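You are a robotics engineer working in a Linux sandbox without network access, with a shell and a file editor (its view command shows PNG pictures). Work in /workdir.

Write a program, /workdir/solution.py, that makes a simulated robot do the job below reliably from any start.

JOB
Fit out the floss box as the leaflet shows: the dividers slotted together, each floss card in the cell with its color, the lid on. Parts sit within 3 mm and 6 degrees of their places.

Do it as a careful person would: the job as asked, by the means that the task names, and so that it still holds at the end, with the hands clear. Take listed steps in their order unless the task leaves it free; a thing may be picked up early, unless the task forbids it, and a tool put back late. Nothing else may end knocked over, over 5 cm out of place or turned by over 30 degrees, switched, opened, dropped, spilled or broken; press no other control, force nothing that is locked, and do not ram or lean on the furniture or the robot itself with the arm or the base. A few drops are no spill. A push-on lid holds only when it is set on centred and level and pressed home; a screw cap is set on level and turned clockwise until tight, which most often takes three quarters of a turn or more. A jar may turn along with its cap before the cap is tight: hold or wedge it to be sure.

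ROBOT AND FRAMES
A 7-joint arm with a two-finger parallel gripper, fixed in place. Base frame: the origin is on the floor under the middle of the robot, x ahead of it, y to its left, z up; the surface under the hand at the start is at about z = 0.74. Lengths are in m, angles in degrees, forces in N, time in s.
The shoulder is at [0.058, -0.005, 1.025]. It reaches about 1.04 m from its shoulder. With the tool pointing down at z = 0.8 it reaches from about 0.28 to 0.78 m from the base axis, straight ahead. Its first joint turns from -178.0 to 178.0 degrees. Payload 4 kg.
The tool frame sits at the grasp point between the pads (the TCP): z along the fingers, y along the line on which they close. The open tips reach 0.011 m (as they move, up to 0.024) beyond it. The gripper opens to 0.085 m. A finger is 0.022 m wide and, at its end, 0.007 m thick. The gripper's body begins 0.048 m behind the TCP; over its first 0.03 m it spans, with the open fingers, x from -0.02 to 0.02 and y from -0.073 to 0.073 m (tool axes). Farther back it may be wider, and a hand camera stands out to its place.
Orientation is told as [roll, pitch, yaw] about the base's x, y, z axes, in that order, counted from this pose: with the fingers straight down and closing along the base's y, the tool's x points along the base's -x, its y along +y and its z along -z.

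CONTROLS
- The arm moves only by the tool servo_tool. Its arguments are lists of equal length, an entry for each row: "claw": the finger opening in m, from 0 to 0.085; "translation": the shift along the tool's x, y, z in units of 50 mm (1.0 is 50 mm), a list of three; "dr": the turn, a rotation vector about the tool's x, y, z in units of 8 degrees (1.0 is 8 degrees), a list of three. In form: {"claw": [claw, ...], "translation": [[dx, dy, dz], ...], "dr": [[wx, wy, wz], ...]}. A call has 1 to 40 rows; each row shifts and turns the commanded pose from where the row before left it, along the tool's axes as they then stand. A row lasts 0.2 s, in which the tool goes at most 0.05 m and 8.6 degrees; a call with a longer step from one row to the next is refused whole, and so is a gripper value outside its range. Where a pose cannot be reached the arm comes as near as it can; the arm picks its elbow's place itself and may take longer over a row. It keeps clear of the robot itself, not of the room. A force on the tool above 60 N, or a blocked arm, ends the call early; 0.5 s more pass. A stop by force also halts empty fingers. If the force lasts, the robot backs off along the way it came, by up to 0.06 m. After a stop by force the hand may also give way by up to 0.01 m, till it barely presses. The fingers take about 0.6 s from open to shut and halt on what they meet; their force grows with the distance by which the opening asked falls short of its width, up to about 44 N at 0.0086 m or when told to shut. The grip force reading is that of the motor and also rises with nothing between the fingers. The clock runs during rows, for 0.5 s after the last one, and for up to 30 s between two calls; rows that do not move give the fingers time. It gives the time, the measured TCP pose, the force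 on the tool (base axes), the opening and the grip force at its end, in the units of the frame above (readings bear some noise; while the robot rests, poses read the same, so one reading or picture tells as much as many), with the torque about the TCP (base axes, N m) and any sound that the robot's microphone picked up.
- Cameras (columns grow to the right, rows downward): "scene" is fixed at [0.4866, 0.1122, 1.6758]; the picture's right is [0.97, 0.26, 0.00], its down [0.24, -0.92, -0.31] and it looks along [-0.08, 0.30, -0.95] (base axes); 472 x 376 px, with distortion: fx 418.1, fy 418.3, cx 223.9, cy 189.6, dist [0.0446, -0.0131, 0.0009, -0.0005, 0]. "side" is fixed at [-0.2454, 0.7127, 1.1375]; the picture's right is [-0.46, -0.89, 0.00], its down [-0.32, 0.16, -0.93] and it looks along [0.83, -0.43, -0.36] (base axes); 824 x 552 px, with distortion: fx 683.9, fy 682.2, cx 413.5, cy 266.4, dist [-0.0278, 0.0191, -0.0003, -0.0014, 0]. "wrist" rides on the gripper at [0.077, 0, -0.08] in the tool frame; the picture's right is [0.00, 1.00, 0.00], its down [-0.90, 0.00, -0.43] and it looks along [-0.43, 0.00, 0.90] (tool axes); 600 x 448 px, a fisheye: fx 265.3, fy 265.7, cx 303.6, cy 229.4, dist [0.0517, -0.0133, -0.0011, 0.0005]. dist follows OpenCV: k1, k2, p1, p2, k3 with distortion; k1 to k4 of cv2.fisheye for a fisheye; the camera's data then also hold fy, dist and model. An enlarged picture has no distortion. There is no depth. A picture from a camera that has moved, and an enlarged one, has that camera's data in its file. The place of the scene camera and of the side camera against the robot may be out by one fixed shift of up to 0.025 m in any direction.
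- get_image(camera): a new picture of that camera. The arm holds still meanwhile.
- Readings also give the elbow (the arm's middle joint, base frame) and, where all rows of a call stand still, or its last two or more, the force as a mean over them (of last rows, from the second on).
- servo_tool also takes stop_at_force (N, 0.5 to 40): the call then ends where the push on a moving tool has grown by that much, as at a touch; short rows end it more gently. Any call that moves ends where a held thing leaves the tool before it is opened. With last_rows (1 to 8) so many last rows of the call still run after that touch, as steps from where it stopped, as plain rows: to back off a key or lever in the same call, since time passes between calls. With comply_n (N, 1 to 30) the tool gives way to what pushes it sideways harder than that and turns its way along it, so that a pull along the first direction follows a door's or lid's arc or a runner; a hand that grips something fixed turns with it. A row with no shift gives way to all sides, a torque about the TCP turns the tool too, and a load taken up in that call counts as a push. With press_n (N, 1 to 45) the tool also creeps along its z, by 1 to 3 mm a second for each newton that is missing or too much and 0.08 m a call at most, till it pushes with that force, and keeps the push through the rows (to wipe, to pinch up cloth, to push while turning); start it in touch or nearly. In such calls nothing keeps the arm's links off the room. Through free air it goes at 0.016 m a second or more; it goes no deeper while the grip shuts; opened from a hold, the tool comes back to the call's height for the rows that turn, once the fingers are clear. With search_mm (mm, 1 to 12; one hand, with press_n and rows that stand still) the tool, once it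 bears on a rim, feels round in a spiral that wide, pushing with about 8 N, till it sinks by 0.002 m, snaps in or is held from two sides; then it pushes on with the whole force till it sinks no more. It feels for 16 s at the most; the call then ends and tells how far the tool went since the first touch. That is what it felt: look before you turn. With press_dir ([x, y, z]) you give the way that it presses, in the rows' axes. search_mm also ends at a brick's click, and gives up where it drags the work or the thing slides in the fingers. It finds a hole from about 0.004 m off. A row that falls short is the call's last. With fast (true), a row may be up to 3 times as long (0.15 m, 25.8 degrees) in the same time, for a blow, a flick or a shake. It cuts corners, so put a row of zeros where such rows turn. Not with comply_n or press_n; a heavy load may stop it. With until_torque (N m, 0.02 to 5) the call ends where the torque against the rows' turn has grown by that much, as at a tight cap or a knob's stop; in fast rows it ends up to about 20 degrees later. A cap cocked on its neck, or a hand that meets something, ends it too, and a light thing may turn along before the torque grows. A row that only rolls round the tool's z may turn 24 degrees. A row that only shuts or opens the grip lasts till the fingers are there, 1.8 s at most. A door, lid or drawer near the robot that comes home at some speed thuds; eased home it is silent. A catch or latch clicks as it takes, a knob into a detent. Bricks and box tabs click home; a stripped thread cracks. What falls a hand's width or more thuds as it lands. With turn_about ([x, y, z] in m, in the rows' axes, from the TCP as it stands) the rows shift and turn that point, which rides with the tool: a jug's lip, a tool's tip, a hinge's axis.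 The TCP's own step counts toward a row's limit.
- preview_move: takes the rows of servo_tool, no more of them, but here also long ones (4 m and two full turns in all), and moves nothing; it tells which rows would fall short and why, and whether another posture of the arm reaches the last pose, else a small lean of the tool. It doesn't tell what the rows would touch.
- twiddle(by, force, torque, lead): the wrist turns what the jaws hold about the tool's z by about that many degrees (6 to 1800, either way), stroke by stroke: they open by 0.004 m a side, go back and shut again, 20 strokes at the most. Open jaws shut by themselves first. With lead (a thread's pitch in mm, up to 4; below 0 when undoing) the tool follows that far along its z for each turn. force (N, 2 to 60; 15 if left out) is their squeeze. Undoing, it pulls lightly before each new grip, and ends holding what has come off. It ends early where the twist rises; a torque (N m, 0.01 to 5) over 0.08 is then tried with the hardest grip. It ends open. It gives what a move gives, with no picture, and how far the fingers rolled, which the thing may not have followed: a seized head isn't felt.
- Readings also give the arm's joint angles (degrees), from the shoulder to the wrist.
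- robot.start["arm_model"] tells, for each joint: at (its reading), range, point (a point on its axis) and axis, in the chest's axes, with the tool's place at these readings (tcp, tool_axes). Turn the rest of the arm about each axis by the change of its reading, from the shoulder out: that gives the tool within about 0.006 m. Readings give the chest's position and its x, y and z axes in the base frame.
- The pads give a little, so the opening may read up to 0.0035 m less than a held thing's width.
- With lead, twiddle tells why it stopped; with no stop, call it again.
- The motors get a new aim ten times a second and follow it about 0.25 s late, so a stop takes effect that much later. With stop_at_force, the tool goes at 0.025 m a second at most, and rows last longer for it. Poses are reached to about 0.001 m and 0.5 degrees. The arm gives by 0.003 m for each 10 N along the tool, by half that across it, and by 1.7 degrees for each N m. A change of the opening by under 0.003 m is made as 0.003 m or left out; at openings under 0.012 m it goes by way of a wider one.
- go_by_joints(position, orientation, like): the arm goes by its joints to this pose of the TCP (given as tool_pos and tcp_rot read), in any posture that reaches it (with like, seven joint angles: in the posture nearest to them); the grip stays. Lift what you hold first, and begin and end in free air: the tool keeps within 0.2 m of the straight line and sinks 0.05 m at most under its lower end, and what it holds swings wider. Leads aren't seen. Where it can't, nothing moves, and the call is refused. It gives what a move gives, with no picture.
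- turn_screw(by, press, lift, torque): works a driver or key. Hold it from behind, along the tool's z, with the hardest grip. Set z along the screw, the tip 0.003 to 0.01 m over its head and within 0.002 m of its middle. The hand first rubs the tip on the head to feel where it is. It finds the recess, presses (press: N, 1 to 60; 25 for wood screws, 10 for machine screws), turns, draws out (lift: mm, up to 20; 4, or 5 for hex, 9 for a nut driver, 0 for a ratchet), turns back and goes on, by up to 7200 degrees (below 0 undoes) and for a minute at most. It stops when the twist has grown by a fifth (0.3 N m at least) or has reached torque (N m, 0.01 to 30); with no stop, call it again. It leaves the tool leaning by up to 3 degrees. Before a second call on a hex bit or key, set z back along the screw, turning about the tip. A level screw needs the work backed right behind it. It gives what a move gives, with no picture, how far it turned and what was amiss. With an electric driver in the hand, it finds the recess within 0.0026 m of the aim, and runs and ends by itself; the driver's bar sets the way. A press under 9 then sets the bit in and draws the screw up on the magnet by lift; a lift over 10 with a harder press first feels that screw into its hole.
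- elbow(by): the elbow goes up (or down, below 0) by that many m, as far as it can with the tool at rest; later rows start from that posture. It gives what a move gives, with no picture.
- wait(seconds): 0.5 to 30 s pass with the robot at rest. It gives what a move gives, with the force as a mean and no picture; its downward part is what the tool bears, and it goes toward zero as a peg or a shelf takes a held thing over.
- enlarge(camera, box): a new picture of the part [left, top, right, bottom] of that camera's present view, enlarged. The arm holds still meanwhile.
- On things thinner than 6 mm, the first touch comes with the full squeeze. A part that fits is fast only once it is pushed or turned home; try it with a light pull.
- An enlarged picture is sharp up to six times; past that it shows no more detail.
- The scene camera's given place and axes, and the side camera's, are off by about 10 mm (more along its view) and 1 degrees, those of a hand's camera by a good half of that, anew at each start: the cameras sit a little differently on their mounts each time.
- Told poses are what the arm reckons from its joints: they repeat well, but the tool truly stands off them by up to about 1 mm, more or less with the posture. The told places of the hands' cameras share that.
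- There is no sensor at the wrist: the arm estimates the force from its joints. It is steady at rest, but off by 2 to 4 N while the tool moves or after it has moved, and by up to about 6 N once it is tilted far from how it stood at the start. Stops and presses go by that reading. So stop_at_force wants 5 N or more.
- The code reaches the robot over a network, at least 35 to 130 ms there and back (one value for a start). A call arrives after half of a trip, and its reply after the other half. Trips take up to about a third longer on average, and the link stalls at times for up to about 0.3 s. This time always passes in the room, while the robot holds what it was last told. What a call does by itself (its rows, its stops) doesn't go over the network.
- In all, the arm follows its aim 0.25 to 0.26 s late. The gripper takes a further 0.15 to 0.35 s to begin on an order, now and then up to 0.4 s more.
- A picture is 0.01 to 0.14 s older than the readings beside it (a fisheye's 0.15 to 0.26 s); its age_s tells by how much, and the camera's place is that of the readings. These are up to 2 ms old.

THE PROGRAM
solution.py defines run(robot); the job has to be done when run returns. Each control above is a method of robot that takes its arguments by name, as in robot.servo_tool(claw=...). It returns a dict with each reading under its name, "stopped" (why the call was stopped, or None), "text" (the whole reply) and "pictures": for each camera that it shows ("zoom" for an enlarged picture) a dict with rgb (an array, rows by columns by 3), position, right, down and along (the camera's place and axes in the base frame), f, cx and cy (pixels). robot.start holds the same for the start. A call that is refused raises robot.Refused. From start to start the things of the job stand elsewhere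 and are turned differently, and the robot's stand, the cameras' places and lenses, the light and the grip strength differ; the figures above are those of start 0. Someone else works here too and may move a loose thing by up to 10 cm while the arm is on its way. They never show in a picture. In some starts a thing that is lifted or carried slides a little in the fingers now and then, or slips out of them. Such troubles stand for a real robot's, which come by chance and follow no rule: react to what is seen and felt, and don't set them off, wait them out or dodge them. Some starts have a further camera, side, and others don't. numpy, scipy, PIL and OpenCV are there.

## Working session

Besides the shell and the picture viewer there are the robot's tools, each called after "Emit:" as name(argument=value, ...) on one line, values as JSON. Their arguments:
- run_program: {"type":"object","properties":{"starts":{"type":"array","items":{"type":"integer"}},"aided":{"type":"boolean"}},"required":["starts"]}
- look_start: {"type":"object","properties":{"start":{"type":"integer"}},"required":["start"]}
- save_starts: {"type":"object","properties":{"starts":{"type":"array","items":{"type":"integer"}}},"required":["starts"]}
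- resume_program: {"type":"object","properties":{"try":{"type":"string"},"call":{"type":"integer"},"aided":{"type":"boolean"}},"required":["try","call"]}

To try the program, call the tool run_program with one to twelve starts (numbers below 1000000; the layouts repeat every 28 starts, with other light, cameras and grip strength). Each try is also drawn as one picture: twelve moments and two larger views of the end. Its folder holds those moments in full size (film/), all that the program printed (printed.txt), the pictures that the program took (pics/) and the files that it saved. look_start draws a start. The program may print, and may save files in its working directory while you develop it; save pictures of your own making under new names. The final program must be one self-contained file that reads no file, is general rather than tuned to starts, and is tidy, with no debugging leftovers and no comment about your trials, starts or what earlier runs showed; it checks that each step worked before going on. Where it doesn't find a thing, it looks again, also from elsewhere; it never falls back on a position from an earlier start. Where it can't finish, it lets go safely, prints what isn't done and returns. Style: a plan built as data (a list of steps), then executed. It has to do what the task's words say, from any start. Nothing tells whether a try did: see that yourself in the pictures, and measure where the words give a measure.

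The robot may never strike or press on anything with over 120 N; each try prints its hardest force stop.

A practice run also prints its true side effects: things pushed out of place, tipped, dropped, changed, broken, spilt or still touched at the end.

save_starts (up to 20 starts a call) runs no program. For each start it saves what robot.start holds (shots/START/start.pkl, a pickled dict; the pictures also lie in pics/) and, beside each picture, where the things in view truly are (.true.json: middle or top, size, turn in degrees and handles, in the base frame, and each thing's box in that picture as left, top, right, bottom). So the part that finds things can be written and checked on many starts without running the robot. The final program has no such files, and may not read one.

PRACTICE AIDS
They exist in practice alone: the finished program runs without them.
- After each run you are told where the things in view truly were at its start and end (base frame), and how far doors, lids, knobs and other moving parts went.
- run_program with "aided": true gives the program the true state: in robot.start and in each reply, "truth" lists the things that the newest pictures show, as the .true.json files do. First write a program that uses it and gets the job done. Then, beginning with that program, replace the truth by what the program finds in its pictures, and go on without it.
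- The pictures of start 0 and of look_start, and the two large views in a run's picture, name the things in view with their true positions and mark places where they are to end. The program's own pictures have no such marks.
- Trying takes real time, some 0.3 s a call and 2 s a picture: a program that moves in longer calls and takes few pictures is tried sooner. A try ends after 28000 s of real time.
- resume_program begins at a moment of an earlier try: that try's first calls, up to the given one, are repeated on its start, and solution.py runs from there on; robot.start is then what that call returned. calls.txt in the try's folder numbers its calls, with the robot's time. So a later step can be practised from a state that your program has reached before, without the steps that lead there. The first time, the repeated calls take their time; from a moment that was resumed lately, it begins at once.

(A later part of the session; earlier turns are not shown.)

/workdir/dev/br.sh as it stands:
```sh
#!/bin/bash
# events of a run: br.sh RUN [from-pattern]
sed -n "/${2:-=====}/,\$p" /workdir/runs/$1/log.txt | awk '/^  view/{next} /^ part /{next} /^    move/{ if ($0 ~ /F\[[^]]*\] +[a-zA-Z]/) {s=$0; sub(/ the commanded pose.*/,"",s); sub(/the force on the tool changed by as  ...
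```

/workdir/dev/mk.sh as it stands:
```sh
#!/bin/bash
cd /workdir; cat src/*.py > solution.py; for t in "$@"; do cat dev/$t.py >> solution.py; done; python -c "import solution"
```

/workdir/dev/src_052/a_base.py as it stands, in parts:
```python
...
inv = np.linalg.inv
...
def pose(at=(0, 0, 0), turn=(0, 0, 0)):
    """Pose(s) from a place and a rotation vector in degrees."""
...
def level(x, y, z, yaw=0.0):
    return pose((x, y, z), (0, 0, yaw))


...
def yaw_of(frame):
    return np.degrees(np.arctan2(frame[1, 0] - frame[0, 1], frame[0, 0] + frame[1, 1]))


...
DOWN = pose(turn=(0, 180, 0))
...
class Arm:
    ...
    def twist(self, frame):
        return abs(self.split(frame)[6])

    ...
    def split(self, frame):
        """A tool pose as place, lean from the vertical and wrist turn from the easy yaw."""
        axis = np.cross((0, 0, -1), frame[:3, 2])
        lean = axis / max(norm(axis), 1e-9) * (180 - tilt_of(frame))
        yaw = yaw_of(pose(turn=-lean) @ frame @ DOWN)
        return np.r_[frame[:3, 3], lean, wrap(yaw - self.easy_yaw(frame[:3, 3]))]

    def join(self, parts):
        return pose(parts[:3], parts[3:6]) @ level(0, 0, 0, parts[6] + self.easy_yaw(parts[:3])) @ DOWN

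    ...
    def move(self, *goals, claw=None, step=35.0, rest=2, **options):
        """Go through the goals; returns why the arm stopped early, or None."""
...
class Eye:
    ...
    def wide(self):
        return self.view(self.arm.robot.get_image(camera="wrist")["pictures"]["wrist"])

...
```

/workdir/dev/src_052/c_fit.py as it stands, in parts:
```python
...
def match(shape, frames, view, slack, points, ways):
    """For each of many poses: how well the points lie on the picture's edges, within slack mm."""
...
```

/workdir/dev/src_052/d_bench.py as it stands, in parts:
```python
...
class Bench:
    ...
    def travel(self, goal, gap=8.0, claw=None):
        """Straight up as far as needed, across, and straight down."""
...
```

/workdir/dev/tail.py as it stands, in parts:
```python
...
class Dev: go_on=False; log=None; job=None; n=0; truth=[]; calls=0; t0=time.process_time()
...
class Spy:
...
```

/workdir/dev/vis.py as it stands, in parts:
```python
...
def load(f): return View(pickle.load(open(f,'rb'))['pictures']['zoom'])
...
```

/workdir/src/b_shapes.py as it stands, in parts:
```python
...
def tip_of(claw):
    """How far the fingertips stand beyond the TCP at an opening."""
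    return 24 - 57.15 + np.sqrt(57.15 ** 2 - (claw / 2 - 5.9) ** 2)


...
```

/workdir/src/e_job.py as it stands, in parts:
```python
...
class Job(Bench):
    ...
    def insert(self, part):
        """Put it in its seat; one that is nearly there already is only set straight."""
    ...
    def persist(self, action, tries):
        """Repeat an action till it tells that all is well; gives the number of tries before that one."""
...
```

```bash
cd /workdir && sed -n 1,210p src/b_shapes.py
```

```text
# ---------------------------------------------------------------- shapes

def block(x, y, z):
    """A block from its three ranges; a single number stands for minus to plus that."""
    return np.array([sorted(r) if np.ndim(r) else (-r, r) for r in (x, y, z)], float).T


def loop(corners):
    return list(zip(corners, corners[1:] + corners[:1]))


def ring(x, y, z):
    (x0, y0, _), (x1, y1, _) = block(x, y, 0)
    return loop([(x0, y0, z), (x1, y0, z), (x1, y1, z), (x0, y1, z)])


def outline(half, y=0.0):
    """The edges round a plate, from the (x, z) corners of its right half."""
    return loop([(x, y, z) for x, z in half + [(-x, z) for x, z in half[::-1]]])


def plate(half, thick):
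    across = [((s * x, -thick / 2, z), (s * x, thick / 2, z)) for x, z in half for s in (1, -1)]
    return outline(half, thick / 2) + outline(half, -thick / 2) + across


def dots(edges, spacing, least=0, lengthwise=1.0):
    """Points along edges, with the edges' directions; those along x may stand wider apart."""
    points, ways = [], []
    for a, b in np.array(edges, float):
        length = norm(b - a)
        count = max(round(length / spacing / (lengthwise if abs(b - a)[0] > 0.9 * length else 1) + 0.2), least)
        points += [a + (b - a) * (0.5 + 0.9 * ((k + 0.5) / count - 0.5)) for k in range(count)]
        ways += [(b - a) / length] * count
    return np.array(points), np.array(ways)


def screened(points, eye, blocks):
    """Which points lie behind one of the blocks."""
    ray = eye - points
    ray = np.where(abs(ray) < 1e-9, 1e-9, ray)[:, None]
    near, far = (blocks[:, 0] + 0.2 - points[:, None]) / ray, (blocks[:, 1] - 0.2 - points[:, None]) / ray
    enter, leave = np.minimum(near, far).max(2), np.maximum(near, far).min(2)
    return ((leave > np.maximum(enter, 0)) & (enter < 1)).any(1)


def surface(blocks, spacing=2.0):
    points = []
    for low, high in blocks:
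        ticks = [np.linspace(a, b, 2 + int((b - a) / spacing)) for a, b in zip(low, high)]
        cells = np.stack(np.meshgrid(*ticks), -1).reshape(-1, 3)
        points.append(cells[((cells == low) | (cells == high)).any(1)])
    return np.vstack(points)


class Shape:
    """What a thing fills (blocks), its edges, and a few points on them for a first search."""

    def __init__(self, blocks, edges=None, rough=None, spacing=1.5, lengthwise=1.0, faint=False):
        self.blocks, self.faint = np.array(blocks), faint
        self.low, self.high = self.blocks[:, 0].min(0), self.blocks[:, 1].max(0)
        self.middle = (self.low + self.high) / 2
        self.twins = [np.eye(4), HALF_TURN]
        if edges:
            self.points, self.ways = dots(edges, spacing, 2, lengthwise)
            self.rough = dots(rough or edges, 4 * spacing)

    def skin(self):
        return surface(self.blocks)

    def corners(self):
        return surface(self.blocks, 25)

    def room(self, frame, points):
        """How far the nearest of the points stays outside."""
        points = frame[:3, :3].T @ (points - frame[:3, 3]).T
        points = points[:, ((points > self.low[:, None] - 5) & (points < self.high[:, None] + 5)).all(0)]
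        return min(np.maximum(low[:, None] - points, points - high[:, None]).max(0).min(initial=5) for low, high in self.blocks)

    def seen(self, frame, view, others):
        points = carry(frame, self.points)
        keep = view.shows(view.pixels(points))
        for shape, place in [(self, frame), (hand_shape(view.width), view.tool), *others]:
            local = carry(inv(place), np.vstack([points[keep], view.frame[:3, 3]]))
            keep[keep] = ~screened(local[:-1], local[-1], shape.blocks)
        return keep


def tip_of(claw):
    """How far the fingertips stand beyond the TCP at an opening."""
    return 24 - 57.15 + np.sqrt(57.15 ** 2 - (claw / 2 - 5.9) ** 2)


def hand_shape(claw):
    return hand_at(round(2 * claw) / 4)


@functools.lru_cache(None)
def hand_at(gap):
    tip = tip_of(2 * gap)
    finger = [(11, 0, 7, 0, 38), (7.5, 7, 12, 3.6, 9.5), (7.5, 7, 15, 9.5, 26), (14, 4, 24, 26, 40),
              (19, 3, 36, 40, 52), (19, 3, 52 - gap / 2, 52, tip + 48)]
    blocks = [block(x, (s * (gap + y0), s * (gap + y1)), (tip - z0, tip - z1))
              for x, y0, y1, z0, z1 in finger for s in (1, -1)]
    return Shape(blocks + [block(20, 52 + gap / 2, (-78, -48)), block(45, 52 + gap / 2, (-220, -78))])


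def pads_shape(claw):
    return Shape([block(12, (side * (claw / 2 - 1), side * 12), (-14, 24)) for side in (1, -1)])


class Plate(Shape):
    """A flat part: x along it, y through it, z up from its lower edge.

    faces are points (x, z) in its own colour and, if any, in white. holds and spare_holds are places (x, z, direction,
    depth) for a grip by the faces, at the upper edge and at the others. pinches are places (x, z, direction, width)
    for a grip across the part where it lies flat.
    """

    def __init__(self, blocks, edges, rough, thick, faces, holds, spare_holds, pinches, reversible=False, spacing=1.5):
        super().__init__(blocks, edges, rough, spacing, lengthwise=2)
        self.thick, self.holds, self.spare_holds, self.pinches = thick, holds, spare_holds, pinches
        self.faces = [np.array([(x, 0, z) for x, z in face], float) for face in faces]
        self.height = self.high[2]
        if reversible:
            self.twins += [pose((0, 0, self.height), (180, 0, 0)) @ twin for twin in self.twins]


COMB_HALF = [(41.5, 0), (42.5, 1), (42.5, 24)] + [
    corner for x in (25.5, 8.5) for corner in
    ((x + 3.7, 24), (x + 2.5, 22), (x + 2.5, 11.5), (x - 2.5, 11.5), (x - 2.5, 22), (x - 3.7, 24))]
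COMB = Plate([block(42.5, 2, (0, 11.5))] + [block(x, 2, (11.5, 24)) for x in
                                            ((-42.5, -28), (-23, -11), (-6, 6), (11, 23), (28, 42.5))],
             plate(COMB_HALF, 4), outline(COMB_HALF), thick=4,
             faces=[itertools.product((-35, -17, 0, 17, 35), (5, 19))],
             holds=[(x, 24, 0, 7.5) for x in (0, 17, -17, 25, -25)],
             spare_holds=[(x, 0, 180, 9) for x in (0, 25, -25)] + [(42.5 * s, 12, 90 * s, 12) for s in (1, -1)],
             pinches=[(x, 12, 0, 24) for x in (0, 17, -17, 33, -33)])

DIVIDER_HALF = [(6.3, 0), (7.5, 2), (7.5, 12.5), (12.5, 12.5), (12.5, 2), (13.7, 0), (51.5, 0), (52.5, 1), (52.5, 24),
                (10, 24), (10, 35), (7, 38)]
DIVIDER = Plate([block(52.5, 2, (12.5, 24)), block(10, 2, (24, 35)), block(7, 2, (35, 38))] +
                [block(x, 2, (0, 12.5)) for x in ((-52.5, -12.5), (-7.5, 7.5), (12.5, 52.5))],
                plate(DIVIDER_HALF, 4), outline(DIVIDER_HALF), thick=4,
                faces=[[*itertools.product((-46, -24, 0, 24, 46), (6, 18)), (0, 32)]],
                holds=[(0, 38, 0, 7)] + [(x, 24, 0, 7) for x in (27, -27, 38, -38)],
                spare_holds=[(x, 0, 180, 9) for x in (0, 30, -30)] + [(52.5 * s, 12, 90 * s, 12) for s in (1, -1)],
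                pinches=[(0, 19, 0, 38)] + [(x, 12, 0, 24) for x in (25, -25, 42, -42)] + [(0, 37, 90, 20)])

FLANGES = [[(16.2, z), (19, z + 2.2), (19, z + 5.3), (16.2, z + 7.5)] for z in (0, 33.5)]
FLOSS_SIDES = [((x, 0, 9), (x, 0, 32)) for x in (-15.5, 15.5)]
CARD = Plate([block(18, .75, (0, 41)), block(19, .75, (2, 39)), block(15.3, 1.5, (7.5, 33.5)), block(11, 3.7, (8.5, 32.5))],
             plate(FLANGES[0], 1.5) + plate(FLANGES[1], 1.5),
             outline(FLANGES[0]) + outline(FLANGES[1]) + FLOSS_SIDES, thick=1.5,
             faces=[itertools.product((-9, 0, 9), (13, 20.5, 28)), itertools.product((-14, -6, 6, 14), (3, 38))],
             holds=[(x, 41, 0, 6) for x in (0, 8, -8)], spare_holds=[(19, z, 90, 7) for z in (-4, 45)],
             pinches=[(0, 20.5, 90, 38), (0, 20.5, 0, 41)], reversible=True, spacing=1.1)

# In the hand a card is seen edge on, where only the tips of its flanges tell how it has turned about the grip.
FLANGE_TIPS = [((s * x, -.75, z), (s * x, .75, z)) for _, (x, z), *_ in FLANGES for s in (1, -1)]
HELD_CARD = Shape(CARD.blocks, plate(FLANGES[0], 1.5) + plate(FLANGES[1], 1.5) + 4 * FLANGE_TIPS, spacing=1.1, lengthwise=2)
HELD_CARD.middle = np.array([0, 0, 38.0])


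def resting_card(top):
    """How a card rests in its cell with its top that far aside: upright, or with its floss against one side."""
    lean = np.sign(top) * np.arctan(max(0, abs(top) - 2.8) / 17)
    return pose((0, top - CARD.height * np.tan(lean), 0.75 * abs(lean)), (-np.degrees(lean), 0, 0))


RESTS = np.array([level(0, 0, 0, yaw) @ resting_card(top)
                  for yaw in np.arange(-9, 9.1, 1) for top in np.arange(-10, 10.1, 0.25)])
COLOURS = {"red": (165, 40, 50), "orange": (225, 110, 50), "yellow": (225, 185, 55), "green": (65, 130, 60),
           "teal": (30, 115, 115), "blue": (45, 65, 145), "purple": (120, 70, 160), "pink": (235, 145, 175),
           "grey": (145, 140, 145), "black": (50, 47, 50)}
FLOSS = {"red": (163, 66, 63), "orange": (173, 89, 44), "yellow": (163, 137, 42), "green": (49, 97, 55),
         "teal": (55, 109, 104), "blue": (48, 70, 135), "purple": (104, 62, 129), "pink": (170, 104, 129),
         "grey": (117, 110, 110), "black": (62, 60, 58)}
CELLS = {name: (side * (17 * (k % 5) - 34), side * 32.5)
         for k, name in enumerate(COLOURS) for side in [1 if k < 5 else -1]}
COMB_TOPS = np.array([(x + d, y, 24.0) for x in range(-34, 35, 17) for d in (-2, 2) for y in (-10, 10)])
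WALLS = ([block(x, 57.5, (0, 23.5)) for x in ((-46.5, -40.5), (40.5, 46.5))] +
         [block(46.5, y, (0, 23.5)) for y in ((-57.5, -53), (53, 57.5))] +
         [block(x, 61, (0, 14)) for x in ((-50, -46), (46, 50))] +
         [block(50, y, (0, 14)) for y in ((-61, -57), (57, 61))] + [block(50, 61, (-5, 0))])
PATCHES = [edge for x, y in CELLS.values() for edge in ring((x - 6, x + 6), (y - 18, y + 18), 0)]
BOX_FLOOR = Shape(WALLS, PATCHES, spacing=2)
BOX = Shape(WALLS, PATCHES + ring(45.8, 56.8, 24) + ring(46.5, 57.5, 23.3) + ring(41.2, 53.7, 24) +
            ring(40.5, 53, 23.3) + ring(50, 61, 13.4), spacing=3)


def circle(radius, z):
    return loop([(radius * np.cos(a), radius * np.sin(a), z) for a in np.arange(20) * np.pi / 10])


KNOB_COLOUR, MAT_COLOUR = (130, 60, 170), (60, 125, 90)
LID = Shape([block(49.5, 60.5, (0, 33))] + [block(x, y, (33, 52.5)) for x, y in ((8.8, 3), (6.6, 6.6), (3, 8.8))],
            ring(49.5, 60.5, 33) + ring(49.8, 60.8, 0) + circle(9.4, 52.5) + circle(9.5, 33.5), spacing=2, faint=True)
LID_SEAT = level(0, 0, 14)
LID_TURNS = [level(0, 0, 0, yaw) for yaw in range(0, 180, 3)]
LID_TILTS = [level(0, 0, 0, bearing) @ pose(turn=(tilt, 0, 0)) @ turn
             for tilt in (7, 14, 22, 30) for bearing in range(0, 360, 30) for turn in LID_TURNS[::2]]
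RAILS = {shape: Shape([block(length, (side * gap, side * (gap + 5)), (0, 5.5)) for side in (1, -1)],
                      ring(length, (gap, gap + 5), 5.5) + ring(length, (-gap, -gap - 5), 5.5))
         for shape, length, gap in ((COMB, 31, 2.3), (DIVIDER, 39.5, 2.3), (CARD, 19, 1.1))}
TABLE, FELT_OVER_FLOOR, MAT_UNDER_FLOOR, TABLE_UNDER_FLOOR = 740, 1.6, 5.2, 8.4
```

```bash
cd /workdir && for f in a_base b_shapes c_fit d_bench e_job f_plan; do diff dev/src_052/$f.py src/$f.py; done | cut -c1-190
```

```text
113c113
<     return Shape([block(12, (side * (claw / 2 - 0.5), side * 12), (-14, 24)) for side in (1, -1)])
---
>     return Shape([block(12, (side * (claw / 2 - 1), side * 12), (-14, 24)) for side in (1, -1)])
161a162,166
> 
> # In the hand a card is seen edge on, where only the tips of its flanges tell how it has turned about the grip.
> FLANGE_TIPS = [((s * x, -.75, z), (s * x, .75, z)) for _, (x, z), *_ in FLANGES for s in (1, -1)]
> HELD_CARD = Shape(CARD.blocks, plate(FLANGES[0], 1.5) + plate(FLANGES[1], 1.5) + 4 * FLANGE_TIPS, spacing=1.1, lengthwise=2)
> HELD_CARD.middle = np.array([0, 0, 38.0])
44c44,45
<                 yield Grasp(cost + aside, stood @ into, hold, shape.thick, (16, 13, 10), upright @ pose((0, side * aside, 0)) @ into)
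---
>                 entry = upright @ pose((0, side * aside, 0)) @ into
>                 yield Grasp(cost + aside, stood @ into, hold, shape.thick, (16, 13, 10, 8), entry, graze=less / 3)
58,59c59,62
<         claws = (width + 16, width + 11, width + 7, width + 4)
<         yield Grasp(8 * rank + abs(lean) + 10 * less, frame @ twin @ grip, inv(grip), width, claws, graze=2.8)
---
>         low_ends = carry(grip, np.array([(-6 * np.sign(lean), side * (width / 2 - 2), tip_of(width)) for side in (1, -1)]))
>         if not lean or max(shape.room(np.eye(4), end[None] * (1, 0, 1)) for end in low_ends) < 0.5:
>             claws = (width + 16, width + 11, width + 7, width + 4)
>             yield Grasp(8 * rank + abs(lean) + 10 * less, frame @ twin @ grip, inv(grip), width, claws, graze=2.8)
87a91,93
> PATIENCE = 3000  # seconds
> 
> 
145,146c151,152
<     def tipped_to(self, card):
<         """Look between the open fingers: the side of the one on which the card leans, or 0."""
---
>     def has_tipped(self, card):
>         """Look between the open fingers, whether the card leans on one of them."""
151c157
<         return np.sign(ends.sum()) * (abs(ends).max() > self.arm.width / 2 - 2.25)
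---
>         return abs(ends).max() > self.arm.width / 2 - 2.25
154c160
<         """Let go of a card. It may rock and tip; the finger on which it then leans eases it upright, bit by bit."""
---
>         """Let go of a card. It may rock and tip against a finger; then it is gripped, hung straight and let go anew."""
156,162c162,165
<         card.pose, middle = place, self.arm.aim
<         self.arm.move(claw=8, rest=8)
<         play = (self.arm.width - CARD.thick) / 2
<         nudges, before = dict.fromkeys((-1, 0, 1), play - 0.6), 0
<         for _ in range(14):
<             side = self.tipped_to(card)
<             if not side:
---
>         card.pose, tool = place, self.arm.aim
>         self.arm.move(claw=8, rest=6)
>         for _ in range(12):
>             if not self.has_tipped(card):
164,166c167,169
<             nudges[before] += 0.5 if side == before else -0.2
<             self.arm.move(middle @ pose((0, -side * min(nudges[side], play + 1), 0)), middle, step=0.4, rest=8)
<             before = side
---
>             self.arm.grip(0)
>             self.arm.move(raised(tool, 2), tool, step=1.5, rest=1)
>             self.arm.move(claw=8, rest=6)
174,177c177,181
<         usual = (1.2, 0.6, 5, 0.5, 2, 0.5) if part.shape is CARD else (3, 0.6, 4, 0.5, 8, 0.5)
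<         for spread in (usual, (8, 0.6, 10, 0.5, 25, 0.5)):
<             if self.refit(part, [view], spread, 0.6, rounds=5):
<                 self.hold = inv(self.arm.tool) @ part.pose
---
>         shape, along, turn = (HELD_CARD, 1, 6) if part.shape is CARD else (part.shape, 3, 8)
>         for spread in ((along, 0.6, 4, 0.5, turn, 0.5), (8, 0.6, 10, 0.5, 25, 0.5)):
>             frame, quality = fit(shape, part.pose, [view], spread, self.screens(part), rounds=5)
>             if quality > 0.6:
>                 part.pose, self.hold = frame, inv(self.arm.tool) @ frame
190c194
<             if stop:
---
>             if stop and self.held.shape is not CARD:  # a card's slanted corner only eases the box aside
276c280
<                 self.arm.move(raised(tool, -5), step=2, stop_at_force=12 if thing.shape in (COMB, DIVIDER) else 7, rest=1)
---
>                 self.arm.move(raised(tool, -12), step=2, stop_at_force=12 if thing.shape in (COMB, DIVIDER) else 7, rest=1)
357a362,372
>     def tip_over(self, card):
>         """Where no finger gets between a leaning card and the next, draw its top the other way under the shut fingers."""
>         seat = self.handy(CARD, self.box.pose @ card.seat, DOWN, 60)
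>         _, aside, height = max(carry(inv(seat) @ card.pose, np.array([(0, 0, 0), (0, 0, CARD.height)])), key=lambda p: p[2])
>         tool = seat @ level(0, aside - 4 * np.sign(aside), height + tip_of(0)) @ DOWN
>         self.travel(raised(tool, 8), gap=5, claw=0)
>         self.arm.move(raised(tool, -1.5), step=1, stop_at_force=8, rest=1)
>         end = self.arm.aim @ pose((0, -aside - 2 * np.sign(aside), 0))
>         self.arm.move(end, raised(end, 6), step=1.5, rest=0)
>         return True
> 
360,361c375,376
<         own = carry(part.pose, part.shape.corners)
<         near = [(cdist(own, carry(other.pose, other.shape.corners)).min(), k) for k, other in enumerate(self.parts)
---
>         own = KDTree(carry(part.pose, part.shape.skin))
>         near = [(own.query(carry(other.pose, other.shape.skin))[0].min(), k) for k, other in enumerate(self.parts)
363c378
<         for other in (self.parts[k] for distance, k in sorted(near) if distance < 30):
---
>         for other in (self.parts[k] for distance, k in sorted(near) if distance < (5 if part.shape is CARD else 18)):
388a404,405
>             if self.arm.reading["time"] > PATIENCE:
>                 raise Trouble("it takes too long")
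413c430
<             ways = ([self.by_top, self.make_room] if self.leans(part) else
---
>             ways = ([self.by_top, self.tip_over] if self.leans(part) else
```

```bash
cd /workdir && cat dev/tips.py; for p in 047 052 057; do python dev/tips.py $p; done | cut -c1-260
```

```text
import sys,re,glob
for d in sorted(glob.glob(f'/workdir/runs/{sys.argv[1]}*')):
    seq=[];name=None;out=[];free=0
    for l in open(d+'/log.txt'):
        m=re.match(r'  tipped (\w+) card .(\d)/[\d.]+/(\w+|\?)',l)
        if m: name=m[1]; seq.append(('x' if m[2]=='1' else 'o')+(str(min(int(m[3]),180-int(m[3]))) if m[3]!='?' else '')); continue
        m=re.match(r'  read (\w+) card v\d+ (\w+) q\S+ (\[.*?\]) \[ *(\S+)',l)
        if seq and (m and m[1]==name or l.startswith(' take')):
            t=f'{abs(float(m[4])):.0f}' if m else '?'
            if len(seq)==1 and t=='0': free+=1
            else: out.append(f"{name[:3]}:{''.join(seq)}>{t}")
            seq=[]
    print(d[-11:],'free',free,*out[:14])
047_start11 free 9 ora:x4x5x4x4x4x4x4x3x4x3>7 ora:x4x4x4x5o5>10 pin:x3x3x3x3x3o3>12 pur:x4x4x5x2o5>? gre:x5x5o0>0 bla:x3x3x3x3x4x3x4x4o0>0
047_start14 free 10 gre:o3>4 red:x3x3x4x4x4x2o1>0
047_start19 free 0
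047_start20 free 9 gre:x3o3>8 ora:x3o3>9 yel:x5x5x6x5x5x6x4o0>0 pin:x4x4x3x5x4x4x4x3o3>2 bla:o3>6 bla:x3x4x4x5o1>0
052_start11 free 7 tea:x4o0>0 pin:x4o0>0 bla:x4x5x4x5x6x5x4o0>0
052_start19 free 26 gre:x0x0x5x4x5x5x4x4x4x4x4x4x4x4>? gre:x0x9x9x9x8x9x8x8x8x9o0>1 blu:xxxxxo>0 pin:x3x5x3x5x4x4x4x4o2>0 gre:x5x4x4x5o0>0 blu:xxxxo>7 blu:xxxxo>10 pin:o0>? tea:x3x3x4x2x6x3x3x6x3x6x3x3x3x4>? pin:x3x5o3>1 pin:x7x7x7o3>0 pin:o0>? yel:o0>? gre:x4
052_start23 free 7 tea:x4x5x4x5x5o0>0 red:x0x4x4x4x4x5x4x4x3x5x4x5x4x5>? pin:x4x5x5x4x4x4x5x4x4x6x4x5x4x4>8 pin:x4x6x4x5x4x5x4x5x5x4x7x3x5x4>6 pin:x5x4o0>0 gre:x4x4x5x4x4x4x4x4x4o0>0
052_start24 free 4 tea:x4x5o0>0 yel:x4o0>0 red:x4x4o0>0 pur:x5o0>0 pin:x4x5x4o0>0 gre:x4x5x4x5x5x5x4x4o0>0
052_start26 free 46 ora:o0>? tea:o0>? red:o0>? red:x5x4x6x6x5x4o2>0 ora:o0>? tea:o0>? red:o0>? ora:o0>? tea:o0>? red:o0>? ora:x5x4x5x3x5x5x6x5x5x4o0>0 ora:o0>? tea:x3x6x5x5x5x6x6x6x6x7x7x6x6x6>? tea:x5x4x5x4x4x5x4x5x5x5x5x5x5x5>2
052_start27 free 8 yel:x4o0>0 ora:x4x5x4x5x6x5x4x5x3x5o0>0
057_start29 free 0
057_start30 free 15 gre:x3x0x7x7x7x8x8x8x8x9x9x11>17 blu:xxxxxxxxxxxx>17
057_start31 free 4 red:x4o0>0 tea:x5x20x21x22x22x22x22x22x22x22x22x26>23 tea:x2x24x24x24x24x24x24x24x24x24x24x24>22 tea:x5x23x23x27x26x24x24x24x23x23x23x23>23 red:x5x5x4o0>0 ora:x8x8x9x24x23x24x24x24x24x24x24x24>0 red:x5x0x0x0x0x0x0x5x5x4x0x4>? yel:x7x22x22x22
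057_start32 free 0
057_start33 free 6 red:x5x9x9x9x28x25x24x24x24x24x24x24>22 yel:x11x11x11x11x11x11x11x11x11x11x11x11>8 gre:x7x0x3x3x3x0x2x3x2x3x3x4>? ora:x10x11x10x10x10x10x10x9x9x10x10x10>?
057_start34 free 5 ora:x3x18x26x24x24x24x24x24x24x24x24x24>0 ora:xxxxxxxxxxxx>? yel:x3x4x18x18x18x22x25x26x24x24x24x24>0 yel:x5o0>0 tea:x4x6x17o18>22 tea:x4x4o0>0 red:x6x14x18x25x23x23x24x23x23x23x23x24>0 yel:o0>?
057_start35 free 7 tea:x4o0>0 ora:x4o0>0 bla:x5o0>0 pin:x4x5x9x9x8x8o27>0
057_start36 free 5 ora:x5x22x22x23x23x23x23x23x23x23x23x23>23 red:x5o0>0 gre:x6x21x22x22x22x22x22x22x22x22x22x22>20 tea:x0x5x0x5o0>?
```

```bash
cd /workdir && cat dev/x10.py | head -60; ls runs | sed 's/_start/ /' | awk '{a[$1]=a[$1]" "$2} END{for(k in a) print k, a[k]}' | sort | tail -22
```

```text
def run(robot):
    j=resumed(robot,23,'052_start23/v59.pkl'); a=j.arm
    c=[p for p in j.parts if p.name=='teal card'][0]; home=a.aim.copy(); S=c.pose.copy()
    def see():
        j.locate(c); return f"{(inv(j.box.pose@c.seat)@c.pose@pose((0,0,41)))[1,3]:+.1f}"+truth_of(c).split(' tt')[-1].join('()')
    try:
        a.move(claw=8,rest=3); a.move(home@pose((0,-4,0)),step=2); a.move(raised(a.aim,12),step=3); c.pose=S
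        out=[see()]
        for k in range(5):
            j.tip_over(c); out.append(see())
        say('res',*out)
        for k in range(3):
            if not j.leans(c): j.tip_over(c)
            out=[see()]; c0=Dev.calls; j.settle(c); say('res settle',*out,see(),Dev.calls-c0)
    except Exception: say(traceback.format_exc())
036  0 1 5 7
037  0
038  0 1 5 7
039  0
040  0
041  0
042  0
043  0
044  11 12 16 21
045  11 16
046  16
047  11 14 19 20
048  19
049  19
050  19
051  19
052  11 19 23 24 26 27
053  23
054  23
055  23
056  23
057  29 30 31 32 33 34 35 36
```

```bash
cd /workdir && cat > dev/t2.py <<'E'
import sys,re,glob,pickle,numpy as np
sys.path.insert(0,'/workdir')
rows=[]
for pre in sys.argv[1:]:
  for d in sorted(glob.glob(f'/workdir/runs/{pre}*')):
    L=open(d+'/log.txt').read().split('\n'); fresh=False
    for i,l in enumerate(L):
        if l.startswith('=== ') and 'card' in l: fresh=True
        m=re.match(r'  tipped (\w+) card .(\d)/([\d.]+)/(\w+|\?) w([\d.]+) v(\d+)',l)
        if m and fresh:
            fresh=False
            p=pickle.load(open(f'{d}/v{m[6]}.pkl','rb')); st=p['state']
            if st['hold'] is None: continue
            card=p['tool']@st['hold']; B=st['box']
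            c=np.linalg.inv(B)@card
            ends=[(c@np.array([x,0,z,1]))[2] for x in(-16,16) for z in (0,41)]; ends=sorted(ends)[:2]
            tip=(np.linalg.inv(B)@p['tool']@np.array([0,0,23.97,1]))[2]
            tilt=np.degrees(np.arcsin(c[2,1]))
            rows.append((ends[0],ends[1]-ends[0],41-tip,tilt,int(m[2]),m[4],d[-11:],m[1]))
rows.sort()
for lo,hi in((-5,0.5),(.5,1.5),(1.5,2.5),(2.5,3.5),(3.5,4.5),(4.5,9)):
    r=[x for x in rows if lo<=x[0]<hi]
    if r: print(lo,hi,len(r),'tipped',sum(x[4] or (x[5]!='?' and 2<int(x[5])<177) for x in r),'overlap',np.round(np.mean([x[2] for x in r]),1),'tilt',np.round(np.std([x[3] for x in r]),2))
print(' '.join(f"{x[0]:.1f}/{x[1]:.1f}/{x[3]:+.1f}{'X' if x[4] else '.'}" for x in rows))
E
python dev/t2.py 047 052 057
```

```text
-5 0.5 4 tipped 1 overlap 4.8 tilt 0.14
0.5 1.5 33 tipped 7 overlap 4.8 tilt 0.21
1.5 2.5 4 tipped 3 overlap 3.7 tilt 0.11
2.5 3.5 48 tipped 12 overlap 2.3 tilt 0.22
3.5 4.5 77 tipped 29 overlap 1.8 tilt 0.22
4.5 9 33 tipped 14 overlap 0.8 tilt 0.16
0.3/0.1/-0.1X 0.5/0.2/+0.1. 0.5/0.1/-0.3. 0.5/0.0/-0.1. 0.5/0.1/+0.2X 0.5/0.2/+0.0. 0.5/0.1/+0.1. 0.6/0.1/+0.0X 0.6/0.1/-0.1. 0.6/0.1/+0.0X 0.7/0.1/-0.5. 0.7/0.1/-0.1X 0.7/0.0/+0.3. 0.7/0.0/+0.1. 0.8/0.0/+0.1. 0.8/0.1/+0.1. 0.8/0.0/+0.2. 0.8/0.1/+0.4. 0.8/0.0/+0.0. 0.8/0.1/+0.2X 0.9/0.1/+0.1. 0.9/0.1/+0.1. 0.9/0.1/-0.2. 0.9/0.1/+0.1. 1.0/0.0/+0.0. 1.0/0.0/+0.4. 1.0/0.0/-0.1X 1.0/0.1/-0.1. 1.0/0.0/-0.1. 1.0/0.1/+0.5. 1.1/0.0/-0.1. 1.1/0.0/+0.1. 1.1/0.0/+0.2. 1.1/0.0/+0.4. 1.2/0.1/-0.1. 1.4/0.1/-0.1. 1.4/0.1/-0.4X 1.6/0.0/+0.1X 1.7/0.0/-0.1X 2.1/0.1/+0.1. 2.4/0.0/+0.2X 2.6/0.1/+0.2. 2.7/0.2/-0.2X 2.7/0.1/-0.5. 2.8/0.0/+0.2. 2.8/0.1/-0.0. 2.9/0.0/+0.1. 2.9/0.1/-0.1. 2.9/0.2/-0.1X 3.0/0.0/-0.2. 3.0/0.0/-0.1X 3.0/0.1/-0.1X 3.0/0.1/-0.0. 3.0/0.1/+0.3. 3.1/0.0/-0.2.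 3.1/0.0/+0.1. 3.1/0.1/+0.5. 3.1/0.1/-0.1. 3.1/0.1/+0.0. 3.1/0.2/-0.2. 3.1/0.1/-0.1. 3.1/0.0/+0.2X 3.1/0.1/-0.2. 3.2/0.0/-0.1. 3.2/0.0/+0.0. 3.2/0.2/-0.3. 3.2/0.1/+0.3. 3.2/0.1/-0.2. 3.3/0.1/+0.2X 3.3/0.1/+0.1. 3.3/0.1/-0.3. 3.3/0.1/+0.3. 3.3/0.0/+0.1X 3.3/0.1/+0.0. 3.3/0.1/-0.2. 3.4/0.1/+0.1. 3.4/0.1/-0.2X 3.4/0.1/-0.2. 3.4/0.1/+0.5X 3.4/0.1/+0.2. 3.4/0.1/-0.2. 3.4/0.1/-0.0. 3.4/0.1/-0.0. 3.4/0.0/+0.3X 3.4/0.2/+0.0. 3.5/0.1/+0.4. 3.5/0.0/-0.1X 3.5/0.0/+0.2. 3.5/0.2/+0.1X 3.5/0.0/+0.1. 3.5/0.2/+0.0X 3.5/0.2/-0.1. 3.5/0.0/-0.3. 3.5/0.1/-0.1. 3.6/0.1/-0.0. 3.6/0.0/-0.1X 3.6/0.0/+0.1. 3.6/0.1/+0.4X 3.6/0.0/-0.3X 3.6/0.1/+0.1. 3.6/0.1/-0.2. 3.7/0.0/+0.1X 3.7/0.1/-0.1. 3.7/0.1/+0.4. 3.7/0.1/-0.1. 3.7/0.1/-0.1. 3.7/0.2/+0.2X 3.7/0.0/+0.1. 3.7/0.0/+0.2. 3.7/0.1/+0.5. 3.7/0.1/+0.1. 3.8/0.1/-0.1. 3.8/0.1/-0.1X 3.8/0.1/+0.1. 3.8/0.1/+0.1. 3.8/0.0/-0.3X 3.8/0.0/+0.3. 3.8/0.0/-0.1. 3.8/0.1/-0.0. 3.9/0.2/-0.3X 3.9/0.0/+0.0. 3.9/0.1/+0.3. 3.9/0.1/-0.3X 3.9/0.1/-0.1X 3.9/0.0/+0.3X 3.9/0.0/-0.4X 3.9/0.1/-0.2. 3.9/0.0/+0.1. 3.9/0.1/+0.3X 3.9/0.1/+0.1. 3.9/0.0/+0.2. 4.0/0.2/-0.1X 4.0/0.0/-0.0X 4.0/0.0/-0.3. 4.0/0.1/+0.1. 4.0/0.0/-0.2. 4.1/0.1/-0.1. 4.1/0.1/-0.5. 4.1/0.0/-0.3X 4.1/0.0/+0.3. 4.1/0.1/+0.3. 4.1/0.1/-0.3X 4.1/0.2/+0.1. 4.1/0.1/+0.4. 4.2/0.1/+0.2. 4.2/0.0/+0.3X 4.2/0.0/-0.1. 4.2/0.0/-0.3X 4.2/0.2/-0.1. 4.2/0.0/-0.1. 4.2/0.0/+0.3. 4.2/0.0/+0.1. 4.2/0.0/-0.1. 4.3/0.1/+0.3. 4.3/0.1/+0.1. 4.3/0.0/-0.1X 4.3/0.1/-0.1. 4.4/0.1/+0.3. 4.4/0.2/+0.2X 4.4/0.0/+0.1X 4.4/0.1/+0.5X 4.5/0.1/+0.1X 4.5/0.2/+0.1X 4.5/0.1/+0.4. 4.5/0.0/+0.2. 4.5/0.1/+0.1X 4.5/0.1/+0.1. 4.5/0.1/+0.0X 4.6/0.1/+0.1X 4.6/0.3/-0.1. 4.6/0.0/+0.2. 4.6/0.2/-0.2. 4.6/0.1/+0.1. 4.7/0.1/-0.1X 4.7/0.1/+0.2X 4.7/0.0/+0.0X 4.8/0.0/+0.2. 4.8/0.1/-0.1X 4.8/0.1/+0.1. 4.8/0.1/+0.2. 4.8/0.1/-0.1. 4.8/0.1/-0.1. 4.9/0.1/+0.0X 4.9/0.1/+0.1.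 5.0/0.1/+0.3X 5.0/0.0/-0.1. 5.0/0.0/+0.0X 5.1/0.1/+0.0. 5.1/0.0/+0.3X 5.2/0.0/+0.1. 5.6/0.1/+0.3. 6.1/0.1/+0.3X 6.3/0.1/+0.5X 6.4/0.0/+0.4. 7.7/0.2/+0.4X 8.1/0.2/+0.3. 8.1/0.0/+0.3. 8.3/0.1/+0.2. 8.4/0.0/+0.2.
```

```bash
cd /workdir && cat > dev/x11.py <<'E'
def run(robot):
    Dev.log=open('log.txt','w'); Dev.n=0; Dev.calls=0
    j=Job(Spy(robot)); a=j.arm
    j.persist(j.measure_box,2)
    def B():
        j.eye.wide(); t=[t for t in Dev.truth if t['name']=='floss box'][0]
        return level(*np.multiply(t['centre'][:2],1000),j.box.pose[2,3],yaw_of(j.box.pose))
    yaw=min((90,-90),key=lambda y:a.twist(j.box.pose@level(0,0,50,y)@DOWN))
    T=lambda b,x,d:b@level(x,0,23.5-d+tip_of(8),yaw)@DOWN
    b=B(); j.travel(T(b,0,-10),claw=8); out=[]
    for d in (3,4,5,6,7,8,10,13):
        r=[]
        for s in (1,-1):
            a.move(T(b,s*15,d),step=15,rest=1); a.move(T(b,s*32,d),step=2.5,rest=4); x=(inv(b)@a.tool)[0,3]; z=(inv(b)@a.tool)[2,3]; n=B()
            r.append((40.5+s*(inv(b)@n)[0,3]-s*x-a.width/2, 23.5+tip_of(8)-z)); b=n
        print(d,np.round(r,2).ravel(),np.round(np.mean(r,0),2),a.width)
E
dev/mk.sh tail x11
```

```text
(no output)
```

Emit:
run_program(starts=[0], aided=true)

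```text
start 0: the program ran to its end; ended at 108 s after 67 calls; force stops 0; side effects: floss box is still touched; picture: runs/058_start0/film.png
truly, at the start (base frame, m): floss box middle [0.47, 0.414, 0.758], turned -45.0 degrees; comb strip middle [0.619, 0.145, 0.762], turned 45.0 degrees; comb strip middle [0.649, 0.115, 0.762], turned 45.0 degrees; tab divider middle [0.499, 0.265, 0.769], turned -45.0 degrees; tab divider middle [0.529, 0.235, 0.769], turned -45.0 degrees; tab divider middle [0.558, 0.205, 0.769], turned -45.0 degrees; tab divider middle [0.588, 0.176, 0.769], turned -45.0 degrees; floss card middle [0.337, 0.604, 0.77], turned -45.0 degrees; floss card middle [0.237, 0.569, 0.77], turned -45.0 degrees; floss card middle [0.402, 0.538, 0.77], turned -45.0 degrees; floss card middle [0.272, 0.669, 0.77], turned -45.0 degrees; floss card middle [0.302, 0.504, 0.77], turned -45.0 degrees; floss card middle [0.27, 0.536, 0.77], turned -45.0 degrees; floss card middle [0.369, 0.571, 0.77], turned -45.0 degrees; floss card middle [0.335, 0.471, 0.77], turned -45.0 degrees; floss card middle [0.304, 0.636, 0.77], turned -45.0 degrees
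truly, at the end (base frame, m): floss box middle [0.47, 0.416, 0.758], turned -46.0 degrees; comb strip middle [0.619, 0.145, 0.762], turned 45.0 degrees; comb strip middle [0.649, 0.115, 0.762], turned 45.0 degrees; tab divider middle [0.499, 0.265, 0.769], turned -45.0 degrees; tab divider middle [0.529, 0.235, 0.769], turned -45.0 degrees; tab divider middle [0.558, 0.205, 0.769], turned -45.0 degrees; tab divider middle [0.588, 0.176, 0.769], turned -45.0 degrees; floss card middle [0.337, 0.604, 0.77], turned -45.0 degrees; floss card middle [0.237, 0.569, 0.77], turned -45.0 degrees; floss card middle [0.402, 0.538, 0.77], turned -45.0 degrees; floss card middle [0.272, 0.669, 0.77], turned -45.0 degrees; floss card middle [0.302, 0.504, 0.77], turned -45.0 degrees; floss card middle [0.27, 0.536, 0.77], turned -45.0 degrees; floss card middle [0.369, 0.571, 0.77], turned -45.0 degrees; floss card middle [0.335, 0.471, 0.77], turned -45.0 degrees; floss card middle [0.304, 0.636, 0.77], turned -45.0 degrees
3 [6.5 2.6 7.2 3.1] [6.8 2.8] 8.0
4 [7.5 3.9 6.7 3.9] [7.  3.9] 8.0
5 [6.9 4.7 6.7 5. ] [6.8 4.8] 8.0
6 [7.  5.2 7.8 5.3] [7.4 5.2] 7.7
7 [11.1  6.3 11.3  6.8] [11.2  6.5] 7.7
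8 [11.2  7.9 10.4  8.3] [10.8  8.1] 7.7
10 [12.3  9.5 12.2  9.6] [12.3  9.5] 7.7
13 [13.  12.4 13.9 13.2] [13.4 12.8] 8.0
```

```bash
cd /workdir && ls runs/057_start30 | grep -vE "^[vs][0-9]+.pkl"; python - <<'E'
import pickle,glob,re
fs=sorted(glob.glob('runs/057_start30/v*.pkl'),key=lambda f:int(re.findall(r'v(\d+)',f)[0]))
for f in fs[-3:-2]:
    p=pickle.load(open(f,'rb'))
    for t in p['truth']: print(t['name'],t['centre'],t.get('yaw'),t.get('tilt'))
E
dev/br.sh 057_start32 | grep -vE "^ (felt|box|lid )" | cut -c1-170 | head -40; tail -22 runs/057_start29/log.txt | cut -c1-200
```

```text
calls.txt
film
film.png
log.txt
pics
printed.txt
solution.py
floss box [0.539, 0.416, 0.758] -42.0 0
comb strip [0.546, 0.423, 0.76] -43.0 0
comb strip [0.532, 0.409, 0.76] -42.0 0
tab divider [0.52, 0.433, 0.767] -44.0 0
tab divider [0.532, 0.422, 0.767] -43.0 0
tab divider [0.545, 0.411, 0.767] -44.0 0
tab divider [0.558, 0.399, 0.767] -45.0 0
floss card [0.536, 0.463, 0.769] -42.0 0
floss card [0.549, 0.451, 0.769] 138.0 0
floss card [0.561, 0.441, 0.769] -42.0 0
floss card [0.573, 0.429, 0.769] -42.0 0
floss card [0.586, 0.417, 0.769] -42.0 0
floss card [0.492, 0.414, 0.769] -41.0 0
floss card [0.505, 0.403, 0.769] -42.0 0
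floss card [0.517, 0.392, 0.769] -42.0 0
floss card [0.53, 0.382, 0.769] -42.0 0
===== find the box and the parts call 0 cpu 0
 move c13 t28.9 [488.2 415.7 772.3] [-0.2 -0.1 -0.   0. ] e[ 0.  -0.   9.5] w0.0 j[ 20  72 -19  56  13] F[-2.0, -0.7, 2.0] stopped in row 11: touch
===== comb strips call 28 cpu 8
=== comb strip call 28 cpu 8
 take comb strip w4 lean 1 cost 1 claw 16 scoop False
=== comb strip call 49 cpu 10
 take comb strip w4 lean 1 cost 1 claw 16 scoop False
===== tab dividers call 74 cpu 12
=== tab divider call 74 cpu 12
 move c82 t141.8 [517.1 334.5 833.5] [ 0.2 -0.1  0.   5.6] e[  42.9 -101.9   -0.3] w0.0 j[ 28  78 -24  59  23] F[-0.6, -1.5, -1.9] stopped in row 5: the held thing left t
TROUBLE the tab divider slipped out
 search tab divider 5 v31 at [517.3 334.8] 0.67 0.32/0.43 0.30/0.48 0.29/0.52 0.30/0.48 [553.  356.1 752.5] y-134.3 t5.9 ERR none near
 UNWIND [102.0, 39.1, 55.2, 122.5, 6.0, 12.1, -34.9]
 search tab divider 5 v34 at [517.3 334.8] 0.00 0.33/0.48 0.32/0.48 0.30/0.50 0.29/0.53 [519.7 335.9 779.1] y-143.4 t2.3 ERR none near
 search tab divider 5 v37 at [627.3 334.8] 0.67 0.36/0.27 0.35/0.26 0.32/0.33 0.33/0.29 [550.8 354.  750.8] y45.5 t5.2 ERR none near
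 search tab divider 5 v40 at [572.3 430.1] 0.70 0.37/0.49 0.34/0.53 0.34/0.54 0.34/0.50 [594.7 410.6 774.1] y20.4 t167.9 ERR none near
 search tab divider 5 v43 at [462.3 430.1] 0.00 0.35/0.42 0.31/0.49 0.31/0.47 0.31/0.47 [518.5 333.2 777. ] y-136.2 t3.4 ERR none near
 search tab divider 5 v46 at [407.3 334.8] 0.00 0.38/0.51 0.35/0.53 0.31/0.63 0.34/0.52 [512.3 336.1 777. ] y-135.1 t10.3 ERR none near
 UNWIND [-35.9, 53.8, -72.8, 116.7, 30.9, 34.0, 3.9]
 search tab divider 5 v49 at [462.3 239.5] 0.68 0.37/0.32 0.31/0.42 0.32/0.39 0.30/0.40 [498.4 315.6 785.3] y1.2 t161.7 ERR[-27.3   8.1  -3.7] ty-44.0 tt31
 search tab divider 5 v52 at [572.3 239.5] 0.00 0.54/0.69 0.54/0.69 0.23/0.62 0.21/0.64 [522.3 330.9 779. ] y-134.4 t4.1 ERR none near
TROUBLE the tab divider is not to be seen
 UNWIND [-44.1, 52.7, -65.8, 103.7, 21.4, 37.4, 10.8]
 search tab divider 5 v55 at [517.3 334.8] 0.63 0.30/0.56 0.28/0.56 0.28/0.55 0.27/0.55 [529.  335.8 788.2] y30.9 t146.7 ERR none near
 search tab divider 5 v58 at [517.3 334.8] 0.00 0.32/0.47 0.29/0.52 0.30/0.43 0.30/0.42 [520.8 332.1 778.2] y-138.9 t1.6 ERR none near
 UNWIND [-32.6, 57.6, -69.6, 104.0, 31.6, 37.5, 2.1]
 search tab divider 5 v61 at [627.3 334.8] 0.65 0.36/0.27 0.33/0.37 0.33/0.35 0.39/0.07 [594.3 402.6 790.7] y-60.9 t173.3 ERR none near
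 search tab divider 5 v64 at [572.3 430.1] 0.65 0.38/0.49 0.36/0.52 0.36/0.49 0.33/0.52 [584.3 399.9 785.7] y-15.2 t156.7 ERR none near
 UNWIND [-14.0, 59.3, -60.0, 84.4, 21.8, 43.4, 9.9]
 search tab divider 5 v67 at [462.3 430.1] 0.00 0.34/0.55 0.35/0.42 0.33/0.48 0.32/0.47 [518.8 331.5 776.9] y-137.9 t2.8 ERR none near
 search tab divider 5 v70 at [407.3 334.8] 0.00 0.37/0.50 0.32/0.64 0.35/0.55 0.32/0.54 [513.8 337.4 774.6] y-135.1 t10.1 ERR none near
 UNWIND [-35.8, 52.3, -71.0, 117.1, 27.3, 32.7, 7.4]
 search tab divider 5 v73 at [462.3 239.5] 0.70 0.35/0.42 0.38/0.31 0.32/0.48 0.29/0.51 [501.8 304.6 752.4] y-133.3 t19.0 ERR none near
 search tab divider 5 v76 at [572.3 239.5] 0.00 0.55/0.74 0.34/0.76 0.27/0.70 0.24/0.65 [521.6 329.7 777.9] y-134.4 t3.3 ERR none near
TROUBLE the tab divider is not to be seen
 UNWIND [-44.0, 53.1, -66.3, 103.3, 22.4, 38.2, 9.9]
 search tab divider 5 v79 at [517.3 334.8] 0.00 0.32/0.51 0.32/0.47 0.28/0.55 0.28/0.55 [520.5 333.9 778.4] y-136.4 t3.2 ERR none near
 search tab divider 5 v82 at [517.3 334.8] 0.00 0.30/0.49 0.37/0.23 0.28/0.53 0.35/0.28 [520.8 332.9 777.3] y-138.7 t0.9 ERR none near
 UNWIND [-32.2, 57.2, -69.2, 103.5, 30.8, 38.1, 2.3]
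 search tab divider 5 v85 at [627.3 334.8] 0.65 0.37/0.28 0.35/0.31 0.33/0.36 0.33/0.31 [594.3 402.8 790.9] y-45.0 t173.6 ERR none near
===== find the box and the parts call 0 cpu 0
 UNWIND [-49.5, 28.1, -84.7, 87.3, 28.0, 89.8, 145.3]
    move c1 t1.3 [ 432.5   30.  1091.9] [  0.1  -0.1   0.  174.8] e[0. 0. 0.] w85.3 j[-85  87  28  90 145] F[-0.1, -0.2, -0.1]  
    move c2 t2.5 [ 432.5   30.  1091.9] [  0.1  -0.1   0.  174.8] e[0. 0. 0.] w85.3 j[-85  87  28  90 145] F[-0.2, 0.1, 0.1]  
    move c4 t12.7 [ 388.6  176.2 1000.4] [ 11.7 -21.8   0.    0. ] e[-0.8  0.4 -0.2] w85.3 j[-23 124  -3  34   4] F[2.3, -2.4, 0.1]  
  view 1 call 5
    move c6 t15.0 [ 443.5   -0.6 1000.4] [  0.1 -24.9   0.    0.1] e[ 0.2 -0.1 -0.2] w85.3 j[ -8 123  -1  34   2] F[-0.5, 0.9, 1.7]  
  view 2 call 7
    move c8 t17.5 [ 387.7  215.6 1000. ] [ 13.6 -20.6   0.   -0.2] e[-0.2  0.3 -0.6] w85.3 j[-25 122   0  34   1] F[0.8, -1.6, 0.2]  
  view 3 call 9
    move c10 t20.0 [ 231.9  377.5 1000.4] [ 22.7 -10.3   0.    0.2] e[-0.3 -0.9 -0.2] w85.3 j[-41 118   6  34  -5] F[3.1, -0.9, 2.8]  
  view 4 call 11
    move c12 t24.7 [ 388.9 -215.4 1001.6] [-13.4 -21.   -0.    0.2] e[1.4 0.5 1. ] w85.3 j[ 12 122  -1  34   2] F[2.9, 2.3, 1.4]  
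  view 5 call 13
    move c14 t27.1 [ 233.4 -378.7 1002.1] [-22.8 -10.8  -0.    0.3] e[ 1.1 -0.3  1.5] w85.3 j[ 29 120  -3  34   4] F[0.2, 1.1, 1.8]  
  view 6 call 15
    move c16 t28.5 [ 233.2 -378.7 1002. ] [-22.8 -10.8  -0.    0.2] e[ 0.4 -0.1  0.7] w85.3 j[ 29 120  -3  34   4] F[0.4, 1.0, 2.0]  
END cpu 1
```

```bash
cd /workdir && cat dev/w4.py; python dev/w4.py 057_start29 1 2 3 4; cat runs/057_start29/printed.txt; python - <<'E'
import pickle
p=pickle.load(open('runs/057_start29/v1.pkl','rb'))
print([(t['name'],t['centre'],t.get('yaw')) for t in p['truth']][:3])
E
```

```text
exec(open('/workdir/dev/lib.py').read())
a=sys.argv[1:]; run=a[0]; ims=[]
for n in a[1:]:
    v=V(run,int(n)); ims.append(v.rgb)
montage(ims,3,500,names=a[1:])
Stopped at 'find the box and the parts': row 10 steps farther than a row can; nothing moved. Not done: find the box and the parts, comb strips, tab dividers, first row of cards, second row of cards, lid
[('floss box', [0.581, 0.299, 0.758], -136.0), ('comb strip', [0.692, 0.002, 0.762], 44.0), ('comb strip', [0.721, -0.028, 0.762], 44.0)]
```

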